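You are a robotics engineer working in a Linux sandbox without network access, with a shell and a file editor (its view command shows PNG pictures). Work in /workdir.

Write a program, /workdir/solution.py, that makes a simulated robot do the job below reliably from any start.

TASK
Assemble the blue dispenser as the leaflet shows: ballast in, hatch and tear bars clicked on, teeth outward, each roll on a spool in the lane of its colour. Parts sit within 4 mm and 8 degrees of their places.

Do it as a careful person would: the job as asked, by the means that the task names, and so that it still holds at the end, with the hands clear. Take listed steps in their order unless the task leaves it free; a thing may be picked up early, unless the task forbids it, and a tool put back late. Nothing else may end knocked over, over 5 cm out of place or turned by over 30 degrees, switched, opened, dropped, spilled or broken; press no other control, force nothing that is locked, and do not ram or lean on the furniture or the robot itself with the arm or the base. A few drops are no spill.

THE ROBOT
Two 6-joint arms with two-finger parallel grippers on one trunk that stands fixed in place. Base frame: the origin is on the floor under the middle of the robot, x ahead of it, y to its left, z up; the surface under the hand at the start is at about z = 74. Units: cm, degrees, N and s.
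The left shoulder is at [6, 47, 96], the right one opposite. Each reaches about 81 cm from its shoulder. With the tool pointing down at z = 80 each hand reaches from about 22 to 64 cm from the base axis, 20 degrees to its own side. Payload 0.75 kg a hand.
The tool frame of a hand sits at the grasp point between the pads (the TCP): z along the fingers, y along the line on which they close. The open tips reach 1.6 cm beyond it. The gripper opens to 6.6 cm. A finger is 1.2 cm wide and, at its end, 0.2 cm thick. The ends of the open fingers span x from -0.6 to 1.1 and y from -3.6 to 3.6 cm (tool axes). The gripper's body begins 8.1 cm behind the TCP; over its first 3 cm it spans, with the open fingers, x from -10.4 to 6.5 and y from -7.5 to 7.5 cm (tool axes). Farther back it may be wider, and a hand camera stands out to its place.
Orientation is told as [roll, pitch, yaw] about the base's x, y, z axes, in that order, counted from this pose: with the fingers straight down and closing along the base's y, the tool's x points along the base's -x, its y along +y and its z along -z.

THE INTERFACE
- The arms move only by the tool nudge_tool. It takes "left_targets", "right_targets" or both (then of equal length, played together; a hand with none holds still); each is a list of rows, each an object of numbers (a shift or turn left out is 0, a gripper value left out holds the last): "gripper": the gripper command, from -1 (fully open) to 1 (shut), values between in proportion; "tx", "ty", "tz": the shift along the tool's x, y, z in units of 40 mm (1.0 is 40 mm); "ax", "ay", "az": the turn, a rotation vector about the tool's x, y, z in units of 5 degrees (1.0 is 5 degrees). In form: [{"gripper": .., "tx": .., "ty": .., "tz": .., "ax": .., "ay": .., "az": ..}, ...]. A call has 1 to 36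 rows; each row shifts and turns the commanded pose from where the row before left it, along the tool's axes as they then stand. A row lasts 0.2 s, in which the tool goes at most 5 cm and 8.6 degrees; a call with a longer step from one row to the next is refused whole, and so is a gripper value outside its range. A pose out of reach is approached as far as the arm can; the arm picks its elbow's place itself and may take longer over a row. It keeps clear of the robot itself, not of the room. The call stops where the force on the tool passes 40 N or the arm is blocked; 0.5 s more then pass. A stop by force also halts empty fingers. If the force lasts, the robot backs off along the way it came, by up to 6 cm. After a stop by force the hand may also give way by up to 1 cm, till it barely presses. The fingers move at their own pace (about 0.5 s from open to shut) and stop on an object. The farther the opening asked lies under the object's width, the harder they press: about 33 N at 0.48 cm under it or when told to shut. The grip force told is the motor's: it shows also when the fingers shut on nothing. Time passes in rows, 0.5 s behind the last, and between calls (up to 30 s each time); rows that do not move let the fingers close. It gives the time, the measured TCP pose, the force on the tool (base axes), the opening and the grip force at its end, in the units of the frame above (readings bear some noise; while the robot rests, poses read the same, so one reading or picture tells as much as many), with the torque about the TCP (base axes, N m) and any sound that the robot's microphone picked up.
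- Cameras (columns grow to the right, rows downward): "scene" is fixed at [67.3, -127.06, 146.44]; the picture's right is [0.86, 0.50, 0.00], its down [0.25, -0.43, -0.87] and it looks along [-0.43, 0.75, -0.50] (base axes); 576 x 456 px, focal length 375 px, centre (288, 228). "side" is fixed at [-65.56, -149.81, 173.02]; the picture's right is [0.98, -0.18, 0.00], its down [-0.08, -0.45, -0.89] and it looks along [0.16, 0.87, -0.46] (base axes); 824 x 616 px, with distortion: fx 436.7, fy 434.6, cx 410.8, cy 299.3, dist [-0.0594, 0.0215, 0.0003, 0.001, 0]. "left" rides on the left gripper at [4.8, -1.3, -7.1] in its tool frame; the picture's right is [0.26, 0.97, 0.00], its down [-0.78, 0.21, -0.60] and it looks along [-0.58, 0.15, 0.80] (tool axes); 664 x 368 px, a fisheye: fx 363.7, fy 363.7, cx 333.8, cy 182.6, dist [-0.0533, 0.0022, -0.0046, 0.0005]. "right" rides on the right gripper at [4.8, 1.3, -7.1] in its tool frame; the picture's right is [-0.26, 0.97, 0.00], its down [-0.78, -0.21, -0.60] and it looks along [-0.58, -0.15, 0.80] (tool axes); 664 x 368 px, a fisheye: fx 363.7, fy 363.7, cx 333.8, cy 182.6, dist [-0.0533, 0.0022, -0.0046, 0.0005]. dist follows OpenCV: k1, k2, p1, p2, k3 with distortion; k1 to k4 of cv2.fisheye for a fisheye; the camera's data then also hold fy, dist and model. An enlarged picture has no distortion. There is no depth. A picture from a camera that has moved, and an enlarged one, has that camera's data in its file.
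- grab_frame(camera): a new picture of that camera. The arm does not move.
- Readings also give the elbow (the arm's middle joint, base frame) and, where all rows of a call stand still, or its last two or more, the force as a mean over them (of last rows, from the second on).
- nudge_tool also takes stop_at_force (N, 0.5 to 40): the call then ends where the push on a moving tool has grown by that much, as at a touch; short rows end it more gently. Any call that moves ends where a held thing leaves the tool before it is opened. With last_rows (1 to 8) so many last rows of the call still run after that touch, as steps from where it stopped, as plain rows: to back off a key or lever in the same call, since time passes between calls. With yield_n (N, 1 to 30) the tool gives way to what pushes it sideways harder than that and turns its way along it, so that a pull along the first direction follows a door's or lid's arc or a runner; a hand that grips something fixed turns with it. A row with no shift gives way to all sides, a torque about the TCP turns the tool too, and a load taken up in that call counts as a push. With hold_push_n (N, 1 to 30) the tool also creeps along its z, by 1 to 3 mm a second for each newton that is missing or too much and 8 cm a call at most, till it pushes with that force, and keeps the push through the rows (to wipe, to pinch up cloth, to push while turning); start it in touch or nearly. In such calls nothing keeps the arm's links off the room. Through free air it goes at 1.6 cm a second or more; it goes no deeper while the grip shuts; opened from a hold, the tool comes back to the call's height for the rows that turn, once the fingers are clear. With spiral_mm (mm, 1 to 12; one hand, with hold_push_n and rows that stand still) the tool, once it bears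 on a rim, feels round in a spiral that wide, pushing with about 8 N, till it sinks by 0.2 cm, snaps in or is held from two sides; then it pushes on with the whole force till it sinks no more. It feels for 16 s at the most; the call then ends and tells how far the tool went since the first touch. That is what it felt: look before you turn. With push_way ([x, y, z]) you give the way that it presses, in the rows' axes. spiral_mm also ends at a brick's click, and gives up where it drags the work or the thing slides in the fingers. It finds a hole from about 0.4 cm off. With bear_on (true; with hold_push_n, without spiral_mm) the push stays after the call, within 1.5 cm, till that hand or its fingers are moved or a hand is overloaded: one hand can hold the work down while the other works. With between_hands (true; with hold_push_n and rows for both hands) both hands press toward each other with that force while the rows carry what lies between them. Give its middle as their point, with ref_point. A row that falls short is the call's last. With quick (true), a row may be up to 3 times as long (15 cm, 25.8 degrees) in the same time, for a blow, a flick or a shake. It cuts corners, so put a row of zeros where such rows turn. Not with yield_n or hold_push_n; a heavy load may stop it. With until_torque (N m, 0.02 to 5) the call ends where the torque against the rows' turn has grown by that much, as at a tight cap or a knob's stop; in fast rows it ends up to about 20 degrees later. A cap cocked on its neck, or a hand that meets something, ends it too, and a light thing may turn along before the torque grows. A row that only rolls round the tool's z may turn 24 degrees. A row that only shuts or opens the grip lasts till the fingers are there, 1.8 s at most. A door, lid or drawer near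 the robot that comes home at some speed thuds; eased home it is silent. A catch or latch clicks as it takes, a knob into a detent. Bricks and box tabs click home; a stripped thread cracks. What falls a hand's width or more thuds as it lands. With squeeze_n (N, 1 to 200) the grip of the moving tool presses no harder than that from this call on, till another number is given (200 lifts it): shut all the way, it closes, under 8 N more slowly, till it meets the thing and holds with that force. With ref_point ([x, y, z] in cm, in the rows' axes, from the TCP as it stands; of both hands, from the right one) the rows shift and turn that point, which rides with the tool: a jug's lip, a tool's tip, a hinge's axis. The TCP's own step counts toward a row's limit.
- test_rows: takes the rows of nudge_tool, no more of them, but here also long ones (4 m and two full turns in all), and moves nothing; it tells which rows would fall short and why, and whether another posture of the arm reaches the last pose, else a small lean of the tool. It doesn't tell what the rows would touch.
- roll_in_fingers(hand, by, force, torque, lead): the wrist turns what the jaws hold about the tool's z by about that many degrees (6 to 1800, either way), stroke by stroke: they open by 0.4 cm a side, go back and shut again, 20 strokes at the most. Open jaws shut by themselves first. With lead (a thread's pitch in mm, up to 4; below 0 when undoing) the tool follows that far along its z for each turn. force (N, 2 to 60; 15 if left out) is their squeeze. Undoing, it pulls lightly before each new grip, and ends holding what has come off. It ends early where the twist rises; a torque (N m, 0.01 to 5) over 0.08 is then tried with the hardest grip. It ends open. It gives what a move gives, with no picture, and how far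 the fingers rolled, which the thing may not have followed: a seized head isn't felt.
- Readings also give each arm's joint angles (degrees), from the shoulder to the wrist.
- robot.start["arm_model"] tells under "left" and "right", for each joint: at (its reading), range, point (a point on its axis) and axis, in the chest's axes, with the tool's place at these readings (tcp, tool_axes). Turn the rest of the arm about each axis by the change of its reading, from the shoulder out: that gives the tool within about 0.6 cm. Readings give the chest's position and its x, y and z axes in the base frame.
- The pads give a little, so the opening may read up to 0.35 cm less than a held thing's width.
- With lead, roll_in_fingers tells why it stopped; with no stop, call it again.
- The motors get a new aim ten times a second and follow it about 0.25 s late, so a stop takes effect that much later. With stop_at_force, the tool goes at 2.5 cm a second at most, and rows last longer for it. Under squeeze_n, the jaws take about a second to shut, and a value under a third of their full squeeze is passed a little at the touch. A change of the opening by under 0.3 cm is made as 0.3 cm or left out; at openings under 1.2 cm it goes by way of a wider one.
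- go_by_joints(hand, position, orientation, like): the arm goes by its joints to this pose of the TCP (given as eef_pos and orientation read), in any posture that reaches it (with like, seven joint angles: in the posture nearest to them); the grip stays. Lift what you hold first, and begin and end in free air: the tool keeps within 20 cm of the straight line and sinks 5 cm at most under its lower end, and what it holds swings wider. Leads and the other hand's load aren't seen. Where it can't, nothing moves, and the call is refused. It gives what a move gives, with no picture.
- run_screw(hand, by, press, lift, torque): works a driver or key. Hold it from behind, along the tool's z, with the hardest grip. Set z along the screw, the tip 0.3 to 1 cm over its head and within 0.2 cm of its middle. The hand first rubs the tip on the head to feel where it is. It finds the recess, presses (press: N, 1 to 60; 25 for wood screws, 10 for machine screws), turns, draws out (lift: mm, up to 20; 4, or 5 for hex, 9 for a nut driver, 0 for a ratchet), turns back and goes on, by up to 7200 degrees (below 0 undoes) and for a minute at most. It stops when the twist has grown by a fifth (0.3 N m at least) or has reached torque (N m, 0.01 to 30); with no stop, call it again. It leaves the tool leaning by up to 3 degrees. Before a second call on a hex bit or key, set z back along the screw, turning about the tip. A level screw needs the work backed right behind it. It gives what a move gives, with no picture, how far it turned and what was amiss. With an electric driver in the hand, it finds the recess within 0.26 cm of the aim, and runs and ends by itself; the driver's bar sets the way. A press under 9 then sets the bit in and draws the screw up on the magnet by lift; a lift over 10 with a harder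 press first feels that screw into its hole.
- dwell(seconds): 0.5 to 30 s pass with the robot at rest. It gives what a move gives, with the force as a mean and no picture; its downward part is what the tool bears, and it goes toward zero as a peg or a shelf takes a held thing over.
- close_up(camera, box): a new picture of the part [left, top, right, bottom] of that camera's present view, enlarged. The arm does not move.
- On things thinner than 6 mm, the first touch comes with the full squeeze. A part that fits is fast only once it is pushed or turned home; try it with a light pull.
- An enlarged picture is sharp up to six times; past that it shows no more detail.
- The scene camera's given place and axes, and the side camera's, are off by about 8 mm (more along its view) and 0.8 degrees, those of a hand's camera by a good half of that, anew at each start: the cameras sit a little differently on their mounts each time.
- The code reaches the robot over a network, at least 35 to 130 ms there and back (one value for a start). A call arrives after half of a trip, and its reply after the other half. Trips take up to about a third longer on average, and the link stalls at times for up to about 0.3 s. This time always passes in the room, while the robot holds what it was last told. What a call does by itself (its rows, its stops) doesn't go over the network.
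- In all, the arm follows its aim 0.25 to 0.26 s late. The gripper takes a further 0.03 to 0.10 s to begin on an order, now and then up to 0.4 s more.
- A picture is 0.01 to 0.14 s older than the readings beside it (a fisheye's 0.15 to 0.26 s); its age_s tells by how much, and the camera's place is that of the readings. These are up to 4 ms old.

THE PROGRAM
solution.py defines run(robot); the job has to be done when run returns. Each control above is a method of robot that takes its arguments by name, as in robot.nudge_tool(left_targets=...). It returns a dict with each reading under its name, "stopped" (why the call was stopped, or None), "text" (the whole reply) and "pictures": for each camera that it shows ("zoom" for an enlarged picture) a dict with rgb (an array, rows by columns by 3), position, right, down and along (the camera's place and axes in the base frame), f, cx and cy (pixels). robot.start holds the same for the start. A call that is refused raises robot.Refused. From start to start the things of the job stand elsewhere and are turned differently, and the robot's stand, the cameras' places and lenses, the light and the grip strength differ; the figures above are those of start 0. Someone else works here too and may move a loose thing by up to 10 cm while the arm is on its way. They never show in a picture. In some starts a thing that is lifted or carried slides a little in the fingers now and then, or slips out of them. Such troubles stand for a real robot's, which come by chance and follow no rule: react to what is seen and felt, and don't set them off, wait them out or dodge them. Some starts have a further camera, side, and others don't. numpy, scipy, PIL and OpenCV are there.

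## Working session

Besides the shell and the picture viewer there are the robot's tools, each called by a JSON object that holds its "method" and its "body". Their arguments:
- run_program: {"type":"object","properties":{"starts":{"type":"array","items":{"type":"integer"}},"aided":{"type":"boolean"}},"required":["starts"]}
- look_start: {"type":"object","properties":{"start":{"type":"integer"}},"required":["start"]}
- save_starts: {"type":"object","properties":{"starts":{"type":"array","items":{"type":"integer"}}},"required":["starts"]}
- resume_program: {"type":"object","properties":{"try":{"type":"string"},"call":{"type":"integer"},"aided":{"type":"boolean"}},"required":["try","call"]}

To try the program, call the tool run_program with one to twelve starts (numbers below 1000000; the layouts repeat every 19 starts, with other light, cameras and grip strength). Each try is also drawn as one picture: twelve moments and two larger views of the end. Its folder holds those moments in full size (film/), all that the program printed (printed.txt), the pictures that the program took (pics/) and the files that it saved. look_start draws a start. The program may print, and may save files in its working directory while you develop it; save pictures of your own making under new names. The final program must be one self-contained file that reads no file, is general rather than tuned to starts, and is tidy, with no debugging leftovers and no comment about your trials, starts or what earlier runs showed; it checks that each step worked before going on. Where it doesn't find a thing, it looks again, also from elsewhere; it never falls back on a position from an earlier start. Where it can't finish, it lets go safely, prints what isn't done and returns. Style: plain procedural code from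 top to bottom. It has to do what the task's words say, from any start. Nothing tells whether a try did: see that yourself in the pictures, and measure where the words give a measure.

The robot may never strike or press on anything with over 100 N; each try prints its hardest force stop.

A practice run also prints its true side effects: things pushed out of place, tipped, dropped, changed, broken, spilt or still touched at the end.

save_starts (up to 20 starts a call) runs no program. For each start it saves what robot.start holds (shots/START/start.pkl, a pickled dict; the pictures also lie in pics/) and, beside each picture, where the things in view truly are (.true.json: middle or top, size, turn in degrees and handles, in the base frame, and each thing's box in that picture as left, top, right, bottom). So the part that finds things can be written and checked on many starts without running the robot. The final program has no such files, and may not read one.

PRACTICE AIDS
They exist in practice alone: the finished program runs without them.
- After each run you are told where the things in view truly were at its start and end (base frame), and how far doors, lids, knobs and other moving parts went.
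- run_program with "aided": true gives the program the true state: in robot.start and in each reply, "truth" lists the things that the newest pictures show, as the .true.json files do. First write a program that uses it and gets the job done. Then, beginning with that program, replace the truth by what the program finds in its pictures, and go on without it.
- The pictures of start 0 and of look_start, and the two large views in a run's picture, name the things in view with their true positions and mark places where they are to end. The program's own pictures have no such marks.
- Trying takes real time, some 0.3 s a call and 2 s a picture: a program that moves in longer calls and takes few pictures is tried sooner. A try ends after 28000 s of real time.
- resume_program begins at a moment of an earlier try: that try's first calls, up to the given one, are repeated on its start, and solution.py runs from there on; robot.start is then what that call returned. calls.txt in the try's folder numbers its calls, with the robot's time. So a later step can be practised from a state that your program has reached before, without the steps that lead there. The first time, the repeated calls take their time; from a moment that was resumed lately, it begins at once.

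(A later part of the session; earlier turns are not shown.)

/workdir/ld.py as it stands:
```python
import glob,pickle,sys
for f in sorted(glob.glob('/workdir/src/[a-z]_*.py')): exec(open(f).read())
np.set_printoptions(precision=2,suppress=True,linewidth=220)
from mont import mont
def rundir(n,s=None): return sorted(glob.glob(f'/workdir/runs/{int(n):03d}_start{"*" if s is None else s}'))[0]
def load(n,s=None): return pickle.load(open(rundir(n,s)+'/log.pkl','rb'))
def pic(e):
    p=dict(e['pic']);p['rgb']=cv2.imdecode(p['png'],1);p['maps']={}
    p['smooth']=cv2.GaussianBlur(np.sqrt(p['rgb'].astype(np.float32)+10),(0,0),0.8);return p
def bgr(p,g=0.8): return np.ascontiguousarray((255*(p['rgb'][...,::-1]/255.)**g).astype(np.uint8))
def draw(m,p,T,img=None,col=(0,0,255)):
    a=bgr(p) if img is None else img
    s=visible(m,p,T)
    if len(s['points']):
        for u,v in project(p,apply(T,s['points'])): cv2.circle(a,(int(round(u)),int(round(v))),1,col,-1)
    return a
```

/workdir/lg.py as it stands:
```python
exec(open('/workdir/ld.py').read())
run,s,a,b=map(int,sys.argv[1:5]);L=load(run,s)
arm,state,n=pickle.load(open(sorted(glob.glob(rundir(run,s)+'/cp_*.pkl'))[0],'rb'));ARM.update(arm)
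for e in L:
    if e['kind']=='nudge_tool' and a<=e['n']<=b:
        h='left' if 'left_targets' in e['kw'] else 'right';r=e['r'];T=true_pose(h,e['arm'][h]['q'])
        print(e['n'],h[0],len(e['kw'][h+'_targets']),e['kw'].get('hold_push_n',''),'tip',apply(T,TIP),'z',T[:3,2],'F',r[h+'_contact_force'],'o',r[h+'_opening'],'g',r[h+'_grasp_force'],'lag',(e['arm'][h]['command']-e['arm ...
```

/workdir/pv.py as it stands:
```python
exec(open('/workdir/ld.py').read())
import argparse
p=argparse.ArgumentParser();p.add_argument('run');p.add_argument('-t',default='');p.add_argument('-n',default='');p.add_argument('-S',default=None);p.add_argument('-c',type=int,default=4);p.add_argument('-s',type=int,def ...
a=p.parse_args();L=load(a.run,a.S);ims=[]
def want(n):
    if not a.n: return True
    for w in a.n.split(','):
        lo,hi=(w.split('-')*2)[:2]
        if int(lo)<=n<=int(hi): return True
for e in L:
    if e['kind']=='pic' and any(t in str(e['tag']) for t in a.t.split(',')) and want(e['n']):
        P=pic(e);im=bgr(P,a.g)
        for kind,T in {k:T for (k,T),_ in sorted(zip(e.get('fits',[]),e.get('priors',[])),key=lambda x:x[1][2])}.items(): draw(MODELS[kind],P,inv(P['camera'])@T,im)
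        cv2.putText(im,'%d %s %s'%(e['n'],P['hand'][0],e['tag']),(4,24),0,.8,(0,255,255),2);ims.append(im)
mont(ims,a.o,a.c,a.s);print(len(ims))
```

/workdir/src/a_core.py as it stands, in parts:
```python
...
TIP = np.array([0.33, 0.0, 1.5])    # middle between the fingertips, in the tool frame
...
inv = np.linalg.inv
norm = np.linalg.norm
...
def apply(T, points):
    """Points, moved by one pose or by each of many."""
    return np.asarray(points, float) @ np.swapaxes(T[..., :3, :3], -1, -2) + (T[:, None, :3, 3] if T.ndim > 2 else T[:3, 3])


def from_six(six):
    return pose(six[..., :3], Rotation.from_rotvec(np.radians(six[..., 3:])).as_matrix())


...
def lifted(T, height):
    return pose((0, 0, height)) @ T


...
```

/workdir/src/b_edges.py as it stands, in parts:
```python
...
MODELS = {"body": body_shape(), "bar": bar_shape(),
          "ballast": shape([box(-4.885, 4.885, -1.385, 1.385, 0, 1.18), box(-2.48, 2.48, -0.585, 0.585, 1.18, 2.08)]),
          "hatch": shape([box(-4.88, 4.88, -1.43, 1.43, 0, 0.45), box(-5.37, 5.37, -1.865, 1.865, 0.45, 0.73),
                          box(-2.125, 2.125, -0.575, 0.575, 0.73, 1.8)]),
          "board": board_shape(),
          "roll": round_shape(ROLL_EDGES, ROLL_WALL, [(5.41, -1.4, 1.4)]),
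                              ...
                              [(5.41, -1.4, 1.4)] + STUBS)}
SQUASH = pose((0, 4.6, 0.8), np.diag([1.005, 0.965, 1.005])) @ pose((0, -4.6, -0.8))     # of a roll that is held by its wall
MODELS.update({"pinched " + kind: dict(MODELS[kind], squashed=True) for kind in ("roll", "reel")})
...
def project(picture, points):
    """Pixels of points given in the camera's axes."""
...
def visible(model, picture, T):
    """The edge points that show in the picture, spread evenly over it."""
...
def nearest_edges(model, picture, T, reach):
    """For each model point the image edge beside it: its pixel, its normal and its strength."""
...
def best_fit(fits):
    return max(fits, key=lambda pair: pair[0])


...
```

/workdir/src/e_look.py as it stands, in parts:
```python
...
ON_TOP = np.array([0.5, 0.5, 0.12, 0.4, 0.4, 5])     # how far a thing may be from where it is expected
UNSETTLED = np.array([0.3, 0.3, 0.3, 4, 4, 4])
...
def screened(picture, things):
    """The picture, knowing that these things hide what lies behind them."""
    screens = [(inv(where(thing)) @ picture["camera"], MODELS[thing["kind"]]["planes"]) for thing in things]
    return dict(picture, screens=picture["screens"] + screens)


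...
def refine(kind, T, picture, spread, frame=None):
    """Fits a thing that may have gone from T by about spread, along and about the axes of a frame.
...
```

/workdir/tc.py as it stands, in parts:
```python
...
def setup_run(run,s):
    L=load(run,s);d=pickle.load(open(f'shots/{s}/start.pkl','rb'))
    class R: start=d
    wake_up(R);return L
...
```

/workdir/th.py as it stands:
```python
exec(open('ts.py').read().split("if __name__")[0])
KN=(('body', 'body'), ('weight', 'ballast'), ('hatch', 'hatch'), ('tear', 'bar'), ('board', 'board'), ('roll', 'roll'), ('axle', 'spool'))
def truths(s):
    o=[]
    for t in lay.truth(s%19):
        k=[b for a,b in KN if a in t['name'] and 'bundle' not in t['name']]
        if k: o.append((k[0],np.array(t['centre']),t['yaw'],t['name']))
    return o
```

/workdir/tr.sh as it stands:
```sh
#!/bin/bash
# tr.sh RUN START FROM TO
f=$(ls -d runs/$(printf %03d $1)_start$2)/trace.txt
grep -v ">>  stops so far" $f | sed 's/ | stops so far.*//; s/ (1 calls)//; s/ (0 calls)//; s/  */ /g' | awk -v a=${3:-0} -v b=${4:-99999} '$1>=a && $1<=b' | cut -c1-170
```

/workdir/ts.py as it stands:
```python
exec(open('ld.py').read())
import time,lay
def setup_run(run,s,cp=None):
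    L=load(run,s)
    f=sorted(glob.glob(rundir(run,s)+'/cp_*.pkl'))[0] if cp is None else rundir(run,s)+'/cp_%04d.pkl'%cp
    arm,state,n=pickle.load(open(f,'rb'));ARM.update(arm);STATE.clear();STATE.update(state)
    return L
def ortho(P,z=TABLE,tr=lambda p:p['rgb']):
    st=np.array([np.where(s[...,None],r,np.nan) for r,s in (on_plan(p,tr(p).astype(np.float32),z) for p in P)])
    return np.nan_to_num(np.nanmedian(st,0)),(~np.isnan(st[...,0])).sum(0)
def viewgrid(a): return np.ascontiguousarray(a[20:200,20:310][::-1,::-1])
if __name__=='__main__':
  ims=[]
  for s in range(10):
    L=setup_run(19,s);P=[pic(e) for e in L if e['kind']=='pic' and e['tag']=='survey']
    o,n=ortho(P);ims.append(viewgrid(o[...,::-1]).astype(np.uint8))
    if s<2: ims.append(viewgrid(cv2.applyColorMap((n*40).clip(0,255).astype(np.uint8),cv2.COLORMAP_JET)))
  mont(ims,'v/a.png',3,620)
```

```bash
cd /workdir && ./tr.sh 24 3 224 304 | grep "fit " | cut -c1-90 | awk '{printf "%s;", $0} END {print ""}'; python3 lg.py 24 3 247 253 | cut -c1-110; python3 pv.py 24 -S 3 -n 227,229,235,238,240,242,249,251,254,290,299,304 -c 4 -s 345
```

```text
 227 fit reel q=0.47 [ 0.04 0.08 -0.05 -0.07 -0.09 0.01]; 227 fit reel q=0.47 [ 0.04 0.06 -0.01 -0.06 -0.1 2.81]; 230 fit reel q=0.36 [-0.09 -0.06 -0.04 0.1 -0.12 0.06]; 230 fit reel q=0.56 [-0.16 -0.09 -0.03 0.09 0.07 2.06]; 238 fit pinched reel q=0.40 [-0.13 0.15 -0.05 -1.71 1.6 -0.1 ]; 238 fit pinched reel q=0.46 [-0.15 0.17 -0.01 0.07 -0.14 -0.01]; 238 fit pinched reel q=0.46 [ -0.19 0.19 -0.07 -1.05 -18.78 1.12]; 238 fit pinched reel q=0.33 [-0.16 0.07 0.06 1.54 4.27 -0.4 ]; 240 fit pinched reel q=0.33 [-0.05 -0.04 0.16 -2.21 2.52 -0.11]; 240 fit pinched reel q=0.38 [ 0. 0.1 0.14 0.21 -0.16 -0.24]; 240 fit pinched reel q=0.37 [ -0.15 0. 0.22 -0.12 -16.36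 0.9 ]; 240 fit pinched reel q=0.33 [ 0.02 0.13 -0.13 -1.87 24.3 -0.93]; 240 fit pinched reel q=0.21 [ 0.02 -0.04 0.06 0.44 0.13 -0.47]; 240 fit pinched reel q=0.32 [-0.22 0.13 0.08 0.56 31.3 -0.78]; 240 fit pinched reel q=0.27 [-0.38 0.34 0.39 -1.9 -6.59 -0.5 ]; 240 fit pinched reel q=0.28 [-0.23 0.01 0.19 2.53 53.12 2.26]; 242 fit pinched reel q=0.40 [-1. -0.94 0.37 -2.12 2.53 0.83]; 242 fit pinched reel q=0.32 [ 1.2 0.96 -0.36 -2.84 3.3 1.15]; 289 fit pinched reel q=0.39 [ 0.02 -0.03 -0.04 -1.24 -0.55 0.04]; 289 fit pinched reel q=0.39 [ 0. 0.07 0.38 3.52 -0.85 1.98]; 289 fit pinched reel q=0.39 [ 0.11 0.06 0.31 2.97 -22.31 -0.35]; 289 fit pinched reel q=0.38 [ 0.06 0.04 0.26 2.38 15.57 0.61]; 289 fit pinched reel q=0.24 [ 0.95 0.05 0.74 3.82 21.42 -8.49]; 289 fit pinched reel q=0.27 [-0.1 -0.08 -0.2 -3.02 33.32 -0.17]; 289 fit pinched reel q=0.22 [ 0.33 0.1 0.68 -0.6 -2.13 -5.9 ]; 289 fit pinched reel q=0.27 [ 0.15 -0.27 -0.45 -3.86 40.41 -3.68]; 291 fit pinched reel q=0.31 [-0.73 1.41 -0.13 -1.68 1.72 -2.8 ]; 291 fit pinched reel q=0.36 [-1.13 -0.96 0.81 -3.4 3.52 -1.26];
247 r 3  tip [31.23  0.46 92.29] z [-0.25  0.25 -0.94] F [2.3, -4.2, 9.5] o 6.54 g 0.0 lag [1.1 1.8 0.7 0.1 0.
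248 r 2  tip [31.07  0.38 92.1 ] z [-0.26  0.24 -0.94] F [-5.0, -17.8, 7.3] o 6.54 g 0.0 lag [ 1.4  2.2 -0.2  
250 r 5  tip [30.86  0.44 91.73] z [-0.27  0.23 -0.94] F [-5.0, -15.8, 4.8] o 0.0 g 25.6 lag [ 1.2  1.7 -0.1  
252 r 5  tip [30.86  0.14 91.67] z [-0.27  0.22 -0.94] F [1.0, -9.1, 11.1] o 6.51 g 0.0 lag [ 1.3  1.6 -0.   0
253 r 7  tip [31.33 -0.16 95.51] z [-0.28  0.22 -0.93] F [-1.3, -1.0, -7.5] o 6.58 g 0.1 lag [ 0.  -1.5 -0.7  
9
```

View /workdir/v/a.png

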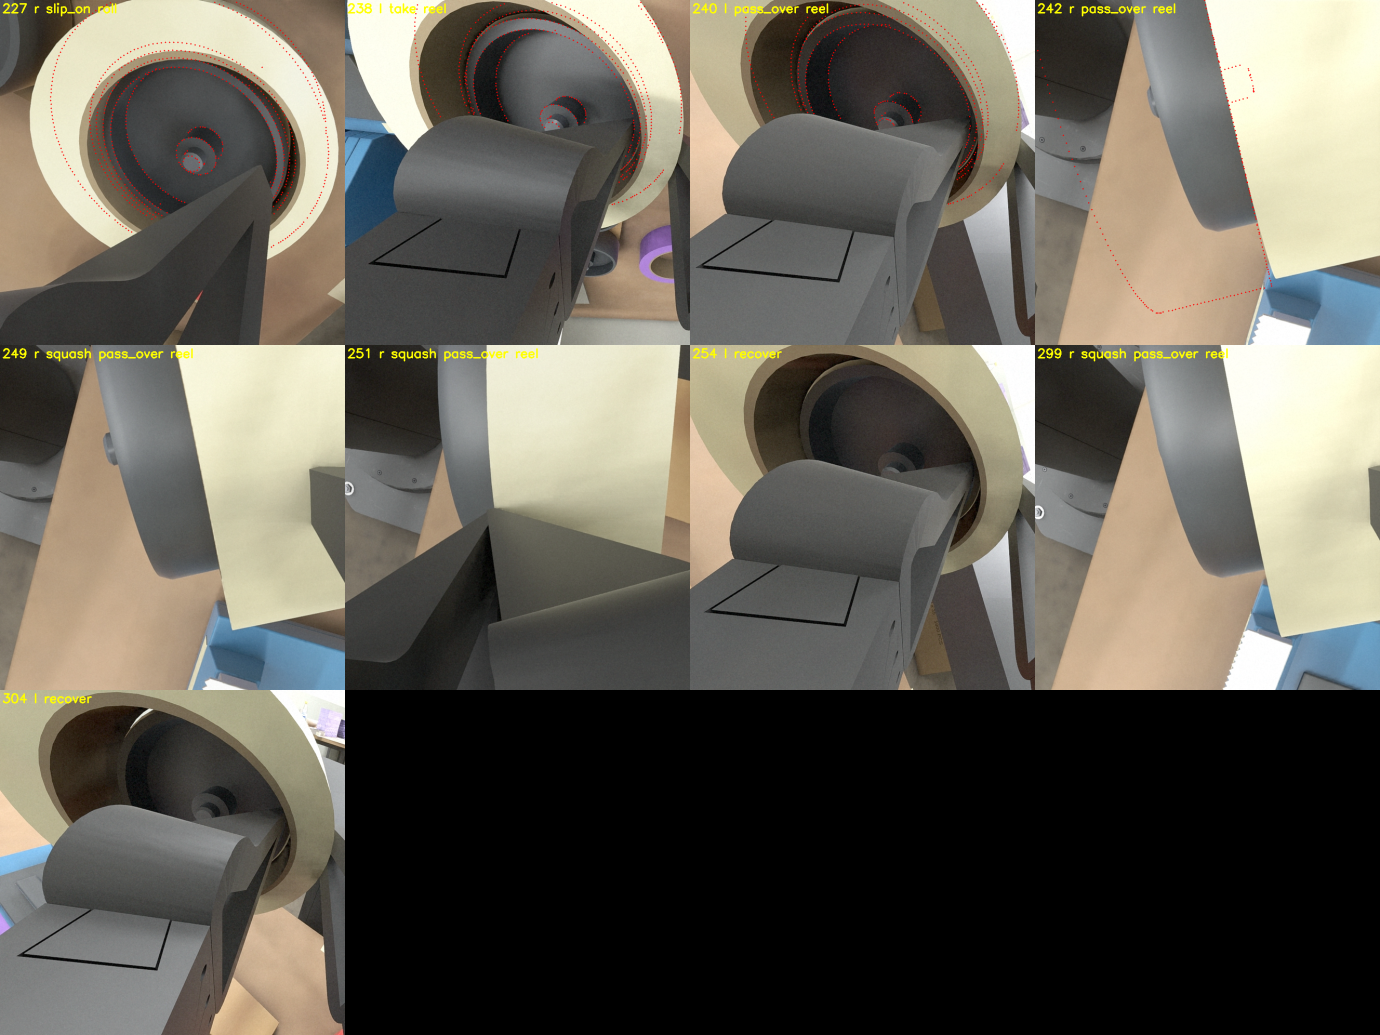

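```bash
cd /workdir && ./tr.sh 24 3 352 485 | grep "fit board\|see_seat" | cut -c1-90 | awk '{printf "%s;", $0} END {print ""}' | cut -c1-1500; for s in 3 8; do ./tr.sh 24 $s | grep -A2 "let_go roll" | grep "fit reel"; done; python3 pv.py 24 -S 3 -n 353-371,470-485 -c 4 -s 345; ./tr.sh 24 8 | grep -B7 -A1 "!! line_up\|>> stopped" | cut -c1-140
```

```text
 354 fit board q=0.57 [-0.25 0.34 0. -0.03 0. -0.86]; 354 fit board q=0.68 [-0.19 0.45 0. 0.01 0. 0.61]; 354 see_seat [0.75 0.27 3.42] ang 0.8; 364 fit board q=0.81 [-0.07 -0.1 0. 0.04 0.01 -1.73]; 364 see_seat [0.23 0.07 1.38] ang 0.1; 370 fit board q=0.71 [-0.1 -0.06 0. -0.08 -0.01 -0.01]; 370 see_seat [-0.05 0.05 1.2 ] ang 0.2; 377 fit board q=0.93 [-0.03 -0.02 0. 0. 0. -0.12]; 377 see_seat [-0.92 -0.46 1.18] ang 2.4; 383 fit board q=0.70 [-0.03 -0.02 0. -0.04 -0. -0.07]; 383 see_seat [-0.02 0.05 1.3 ] ang 0.3; 390 fit board q=0.92 [ 0.05 0.04 -0. -0.08 -0.01 0.11]; 390 see_seat [-0.69 -0.52 1.88] ang 1.9; 396 fit board q=0.87 [-0.02 -0.03 0. 0.01 0. -0.1 ]; 396 see_seat [-0.06 0.01 1.37] ang 0.3; 436 fit board q=0.97 [-0. 0.01 -0.02 0.01 -0.03 0.25]; 436 see_seat [-0.13 -0.38 1.59] ang 4.0; 446 fit board q=0.87 [-0.08 0.09 -0.01 0.01 -0.03 0.75]; 446 see_seat [-0.06 0.01 1.16] ang 0.3; 454 fit board q=0.93 [ 0.17 -0.05 -0. 0. 0. -0.91]; 454 see_seat [-0.7 -0.4 1.89] ang 1.5; 462 fit board q=0.62 [-0.05 -0.02 -0.07 -0.03 -0.07 -0. ]; 462 fit board q=0.62 [-0.06 -0.03 -0.07 -0.03 -0.07 -0.01]; 462 see_seat [0.03 0.1 1.36] ang 0.3; 469 fit board q=0.66 [ 0.06 -0.03 -0.07 -0.03 -0.06 -0.35]; 469 see_seat [ 0.01 -0.11 1.34] ang 0.2; 478 fit board q=0.63 [-0.03 0.02 -0.05 -0.03 -0.02 0.18]; 478 fit board q=0.63 [-0.03 0.02 -0.05 -0.03 -0.02 0.18]; 478 see_seat [0.04 0.1 1.29] ang 0.2; 485 fit board q=0.65 [ 0.04 0.05 -0.07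 -0.02 -0.07 0.16]; 485 see_seat [-0.02 0.26 0.01] ang 0
 227 fit reel q=0.47 [ 0.04 0.08 -0.05 -0.07 -0.09 0.01]
 227 fit reel q=0.47 [ 0.04 0.06 -0.01 -0.06 -0.1 2.81]
 524 fit reel q=0.50 [ 0.14 -0.19 0.03 -0.02 -0.65 -0.01]
 524 fit reel q=0.50 [ 0.15 -0.19 0.03 -0.02 -0.67 0.07]
 608 fit reel q=0.57 [-0.19 0.03 -0.09 0.08 0. -0.51]
 608 fit reel q=0.41 [-0.22 0.14 0.06 -0.28 0.14 0.94]
 691 fit reel q=0.67 [ 0.1 0. -0.08 0.02 0.03 -1.19]
 275 fit reel q=0.67 [ 0.15 -0.19 -0.06 -0.33 0.08 -0.14]
 395 fit reel q=0.64 [-0.21 0.15 0.02 -0.1 0.51 0.09]
 395 fit reel q=0.64 [-0.2 0.14 0.01 -0.1 0.43 0.7 ]
 465 fit reel q=0.56 [ 0.07 0.07 0.01 0.02 -0.04 0. ]
 465 fit reel q=0.45 [-0. 0.11 0.03 -0.16 -0.61 1.31]
5
 118 fit ballast q=0.79 [ 0.01 0.01 0.01 0.29 -0.37 -0.02]
 118 fit body q=0.74 [ 0.02 0. 0.04 -0.21 -0.18 0.21]
 118 see_seat [ 0.01 -0.01 3.47] ang 0.9
 119 dip 2.00: [ 0.1 -0.09 2.1 ] ang 1.0
 120 press 4/14 [ 0.01 -0.09 0.04] ang 1.1 F [0.8, -0.7, 7.2]
 121 press 1/8 [ 0.02 -0.1 0.04] ang 1.0 F [1.6, 1.2, 3.7]
 121 let_go ballast 0.50
 122 >> stopped in row 1 (right hand): the force on the tool passed its limit at 40 N (the readings are from after the stop); the commanded 
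 123 confirm right ballast body [ 0. -5.4 1. ] 0.40
--
 345 fit spool q=0.55 [ 1.65 -0.14 0.07 -0.05 0. -1.34]
 345 see_seat [-0.07 -1.07 5.73] ang 0.9
 351 settle 0.06 (4 calls)
 352 fit pinched roll q=0.92 [-0.01 0.1 0.01 0.42 -0.03 0.8 ]
 352 fit spool q=0.42 [ 0.53 -1.08 0.1 -0.03 -0.12 0.01]
 352 fit spool q=0.44 [ 0.6 -1.29 -0.01 0.05 0.01 -0.21]
 352 !! see_seat the spool is not where it was
 352 !! line_up the spool is not where it was
 352 !! slip_on the spool is not where it was
```

View /workdir/v/a.png

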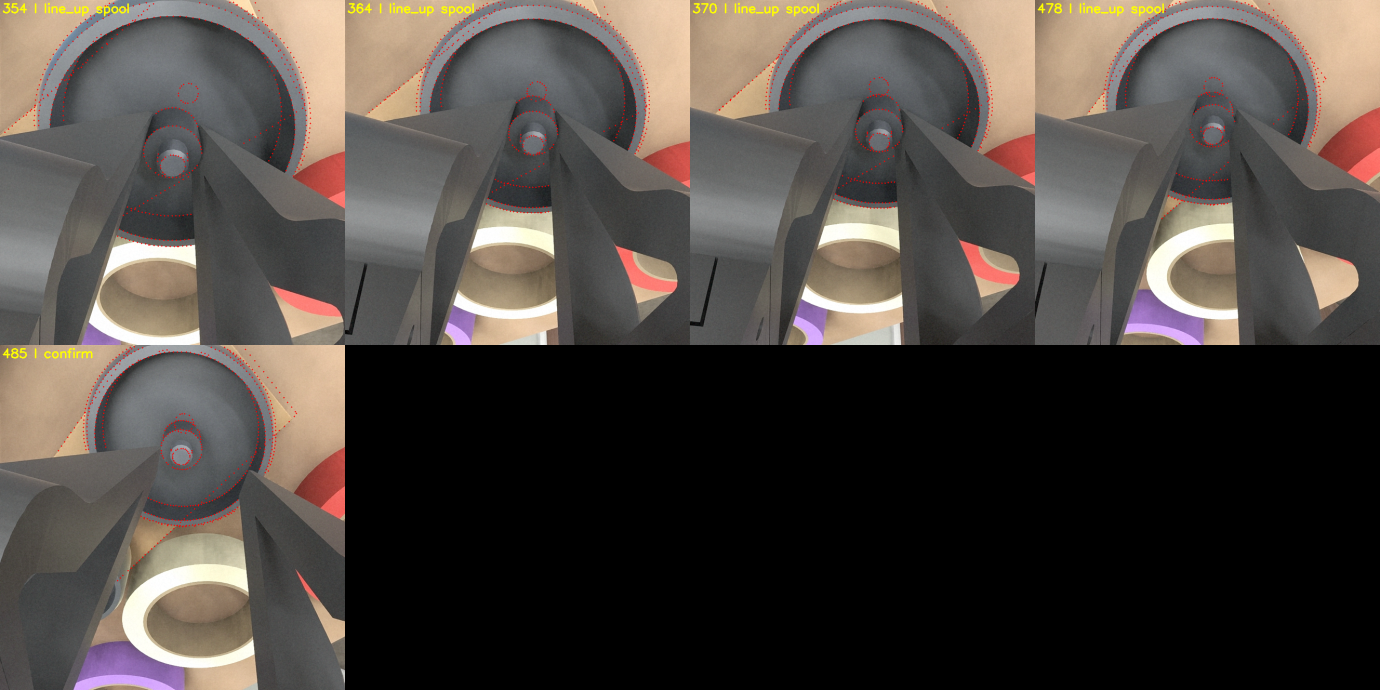

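```bash
cd /workdir && cat > t9.py <<'E'
exec(open('th.py').read())
for s in (3,8):
  L=setup_run(24,s);ps=[e for e in L if e['kind']=='pic' and 'squash' in e['tag']]
  for a,b in zip(ps[::2],ps[1::2]):
    kind=a['tag'].split()[-1]
    if 'take' not in a['tag']: continue
    A,B=pic(a),pic(b);T0=min([t[1] for t in a['things'] if t[0]==kind],key=lambda T:norm((T-a['tool'])[:3,3]))
    q,T0=refine(kind,T0,A,ON_TOP);m=MODELS[kind];T=inv(B['camera'])@T0
    sv=visible(m,B,T);tape=norm(sv['points'][:,:2],axis=1)>3.8
    def M(x): return T@from_six(np.r_[x[:5],0])
    def pts(x):
        p=sv['points'].copy();c=np.array([0,4.6,.4]);p[tape]=c+(p[tape]-c)*(1+.01*x[5:8]);p[~tape]+=x[8:11];return p
    x=np.zeros(11);x[6]=-3
    for reach in (16,12,12,9,9,7,5,4,4):
        f,nn,st=nearest_edges(dict(sv,points=pts(x)),B,M(x),reach)
        r=lambda x:np.r_[((f-project(B,apply(M(x),pts(x))))*nn).sum(1)*st**.5,x*(3,3,300,30,30,.1,.1,.1,3,3,3)]
        x=least_squares(r,x,loss='soft_l1',f_scale=reach/5).x
    print(s,a['n'],kind,'q%.2f'%q,'o',b['opening'],x[:2],x[5:8],x[8:] if kind=='reel' else '',np.mean(st*(abs(r(x)[:len(st)])<1.6)).round(2),'tip',apply(inv(B['camera']@M(x))@b['tool'],TIP))
E
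python3 t9.py
```

```text
3 212 roll q0.98 o 1.36 [ 0.08 -0.09] [ 0.24 -4.07  0.46]  0.98 tip [-0.19  4.57  0.29]
3 234 reel q0.50 o 1.89 [0.37 0.24] [ 10.25  10.13 -96.98] [-0.37 -0.36 -0.37] 0.32 tip [-0.32  4.2   0.34]
3 496 roll q0.89 o 1.33 [0.05 0.14] [ 0.58 -3.97  0.2 ]  0.85 tip [-0.04  4.54  0.37]
3 530 reel q0.69 o 1.93 [ 0.14 -0.06] [ 0.32 -3.75 -0.86] [ 0.02  0.19 -0.01] 0.97 tip [-0.51  4.33  0.71]
3 593 roll q0.88 o 1.4 [-0.01  0.17] [-0.05 -3.72 -0.64]  0.92 tip [-0.23  4.55  0.22]
3 618 reel q0.73 o 1.85 [ 0.17 -0.07] [ 0.28 -3.98 -2.08] [0.   0.22 0.03] 0.97 tip [0.03 4.41 0.37]
3 668 roll q0.96 o 1.36 [-0.15  0.01] [ 0.51 -2.99  1.19]  0.95 tip [0.14 4.58 0.47]
3 697 reel q0.67 o 1.85 [-0.06  0.3 ] [ 0.36  0.16 -6.39] [-0.11 -0.15  0.03] 0.48 tip [0.18 4.37 0.67]
8 243 roll q0.95 o 1.48 [0.01 0.2 ] [ 0.13 -4.38  0.54]  0.94 tip [-0.02  4.59  0.66]
8 284 reel q0.65 o 1.78 [0.3  0.09] [  6.13   1.89 -41.42] [-0.29  0.12  0.02] 0.97 tip [-0.36  4.25  0.35]
8 339 roll q0.90 o 1.37 [0.02 0.17] [ 0.29 -4.07 -0.09]  0.88 tip [0.12 4.54 0.72]
8 401 reel q0.68 o 1.81 [0.22 0.02] [ 0.53 -3.89 -0.32] [-0.45  0.18  0.23] 0.78 tip [0.1  4.34 0.67]
8 452 roll q0.89 o 1.37 [-0.01  0.14] [ 0.09 -4.43  0.18]  0.88 tip [0.01 4.52 0.35]
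8 471 reel q0.69 o 1.85 [0.01 0.1 ] [-0.06 -3.91 -0.12] [ 0.   -0.11  0.06] 0.73 tip [-0.51  4.3   0.79]
```

```bash
cd /workdir && sed -i 's/np.diag(\[1.005, 0.965, 1.005\])/np.diag([1, 0.96, 1])/' src/b_edges.py && cat > t9.py <<'E'
exec(open('th.py').read())
for s,ns in ((3,(227,524,608,691)),(8,(275,395,465))):
  L=setup_run(24,s)
  for e in [e for e in L if e['kind']=='pic' and e['n'] in ns]:
    P=pic(e);T0=e['priors'][0][1]
    fs=[refine('roll',lifted(T0,h),P,UNSETTLED) for h in (0,.6,1.2,1.8)];q,R=best_fit(fs)
    q2,S=refine('spool',T0,screened(P,[dict(kind='roll',T=R)]),ON_TOP/2)
    print(s,e['n'],np.array([f[0] for f in fs]),(R-T0)[:3,3],R[:2,2]*57,'spool %.2f'%q2,(S-T0)[:3,3])
E
python3 t9.py; python3 pv.py 24 -S 8 -n 345,352,275 -c 3 -s 400
```

```text
3 227 [0.52 0.89 0.89 0.88] [-0.15 -0.06  1.09] [-9.59 -6.67] spool 0.86 [ 0.04  0.08 -0.05]
3 524 [0.85 0.86 0.6  0.39] [ 0.26 -0.16 -0.04] [ 0.28 -0.06] spool 0.85 [ 0.13 -0.18 -0.06]
3 608 [0.87 0.89 0.83 0.38] [-0.19  0.03 -0.09] [ 0.04 -0.07] spool 0.82 [-0.2   0.15 -0.09]
3 691 [0.91 0.92 0.88 0.4 ] [ 0.1  -0.   -0.09] [ 0.03 -0.04] spool 0.84 [ 0.06  0.15 -0.08]
8 275 [0.87 0.87 0.88 0.27] [ 0.12 -0.21 -0.03] [0.07 0.33] spool 0.85 [ 0.03 -0.13 -0.09]
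8 395 [0.87 0.86 0.86 0.47] [-0.33  0.08 -0.01] [-0.08  0.05] spool 0.95 [-0.18  0.12 -0.02]
8 465 [0.82 0.82 0.78 0.32] [0.07 0.07 0.01] [-0.03 -0.06] spool 0.84 [-0.01  0.12 -0.01]
3
```

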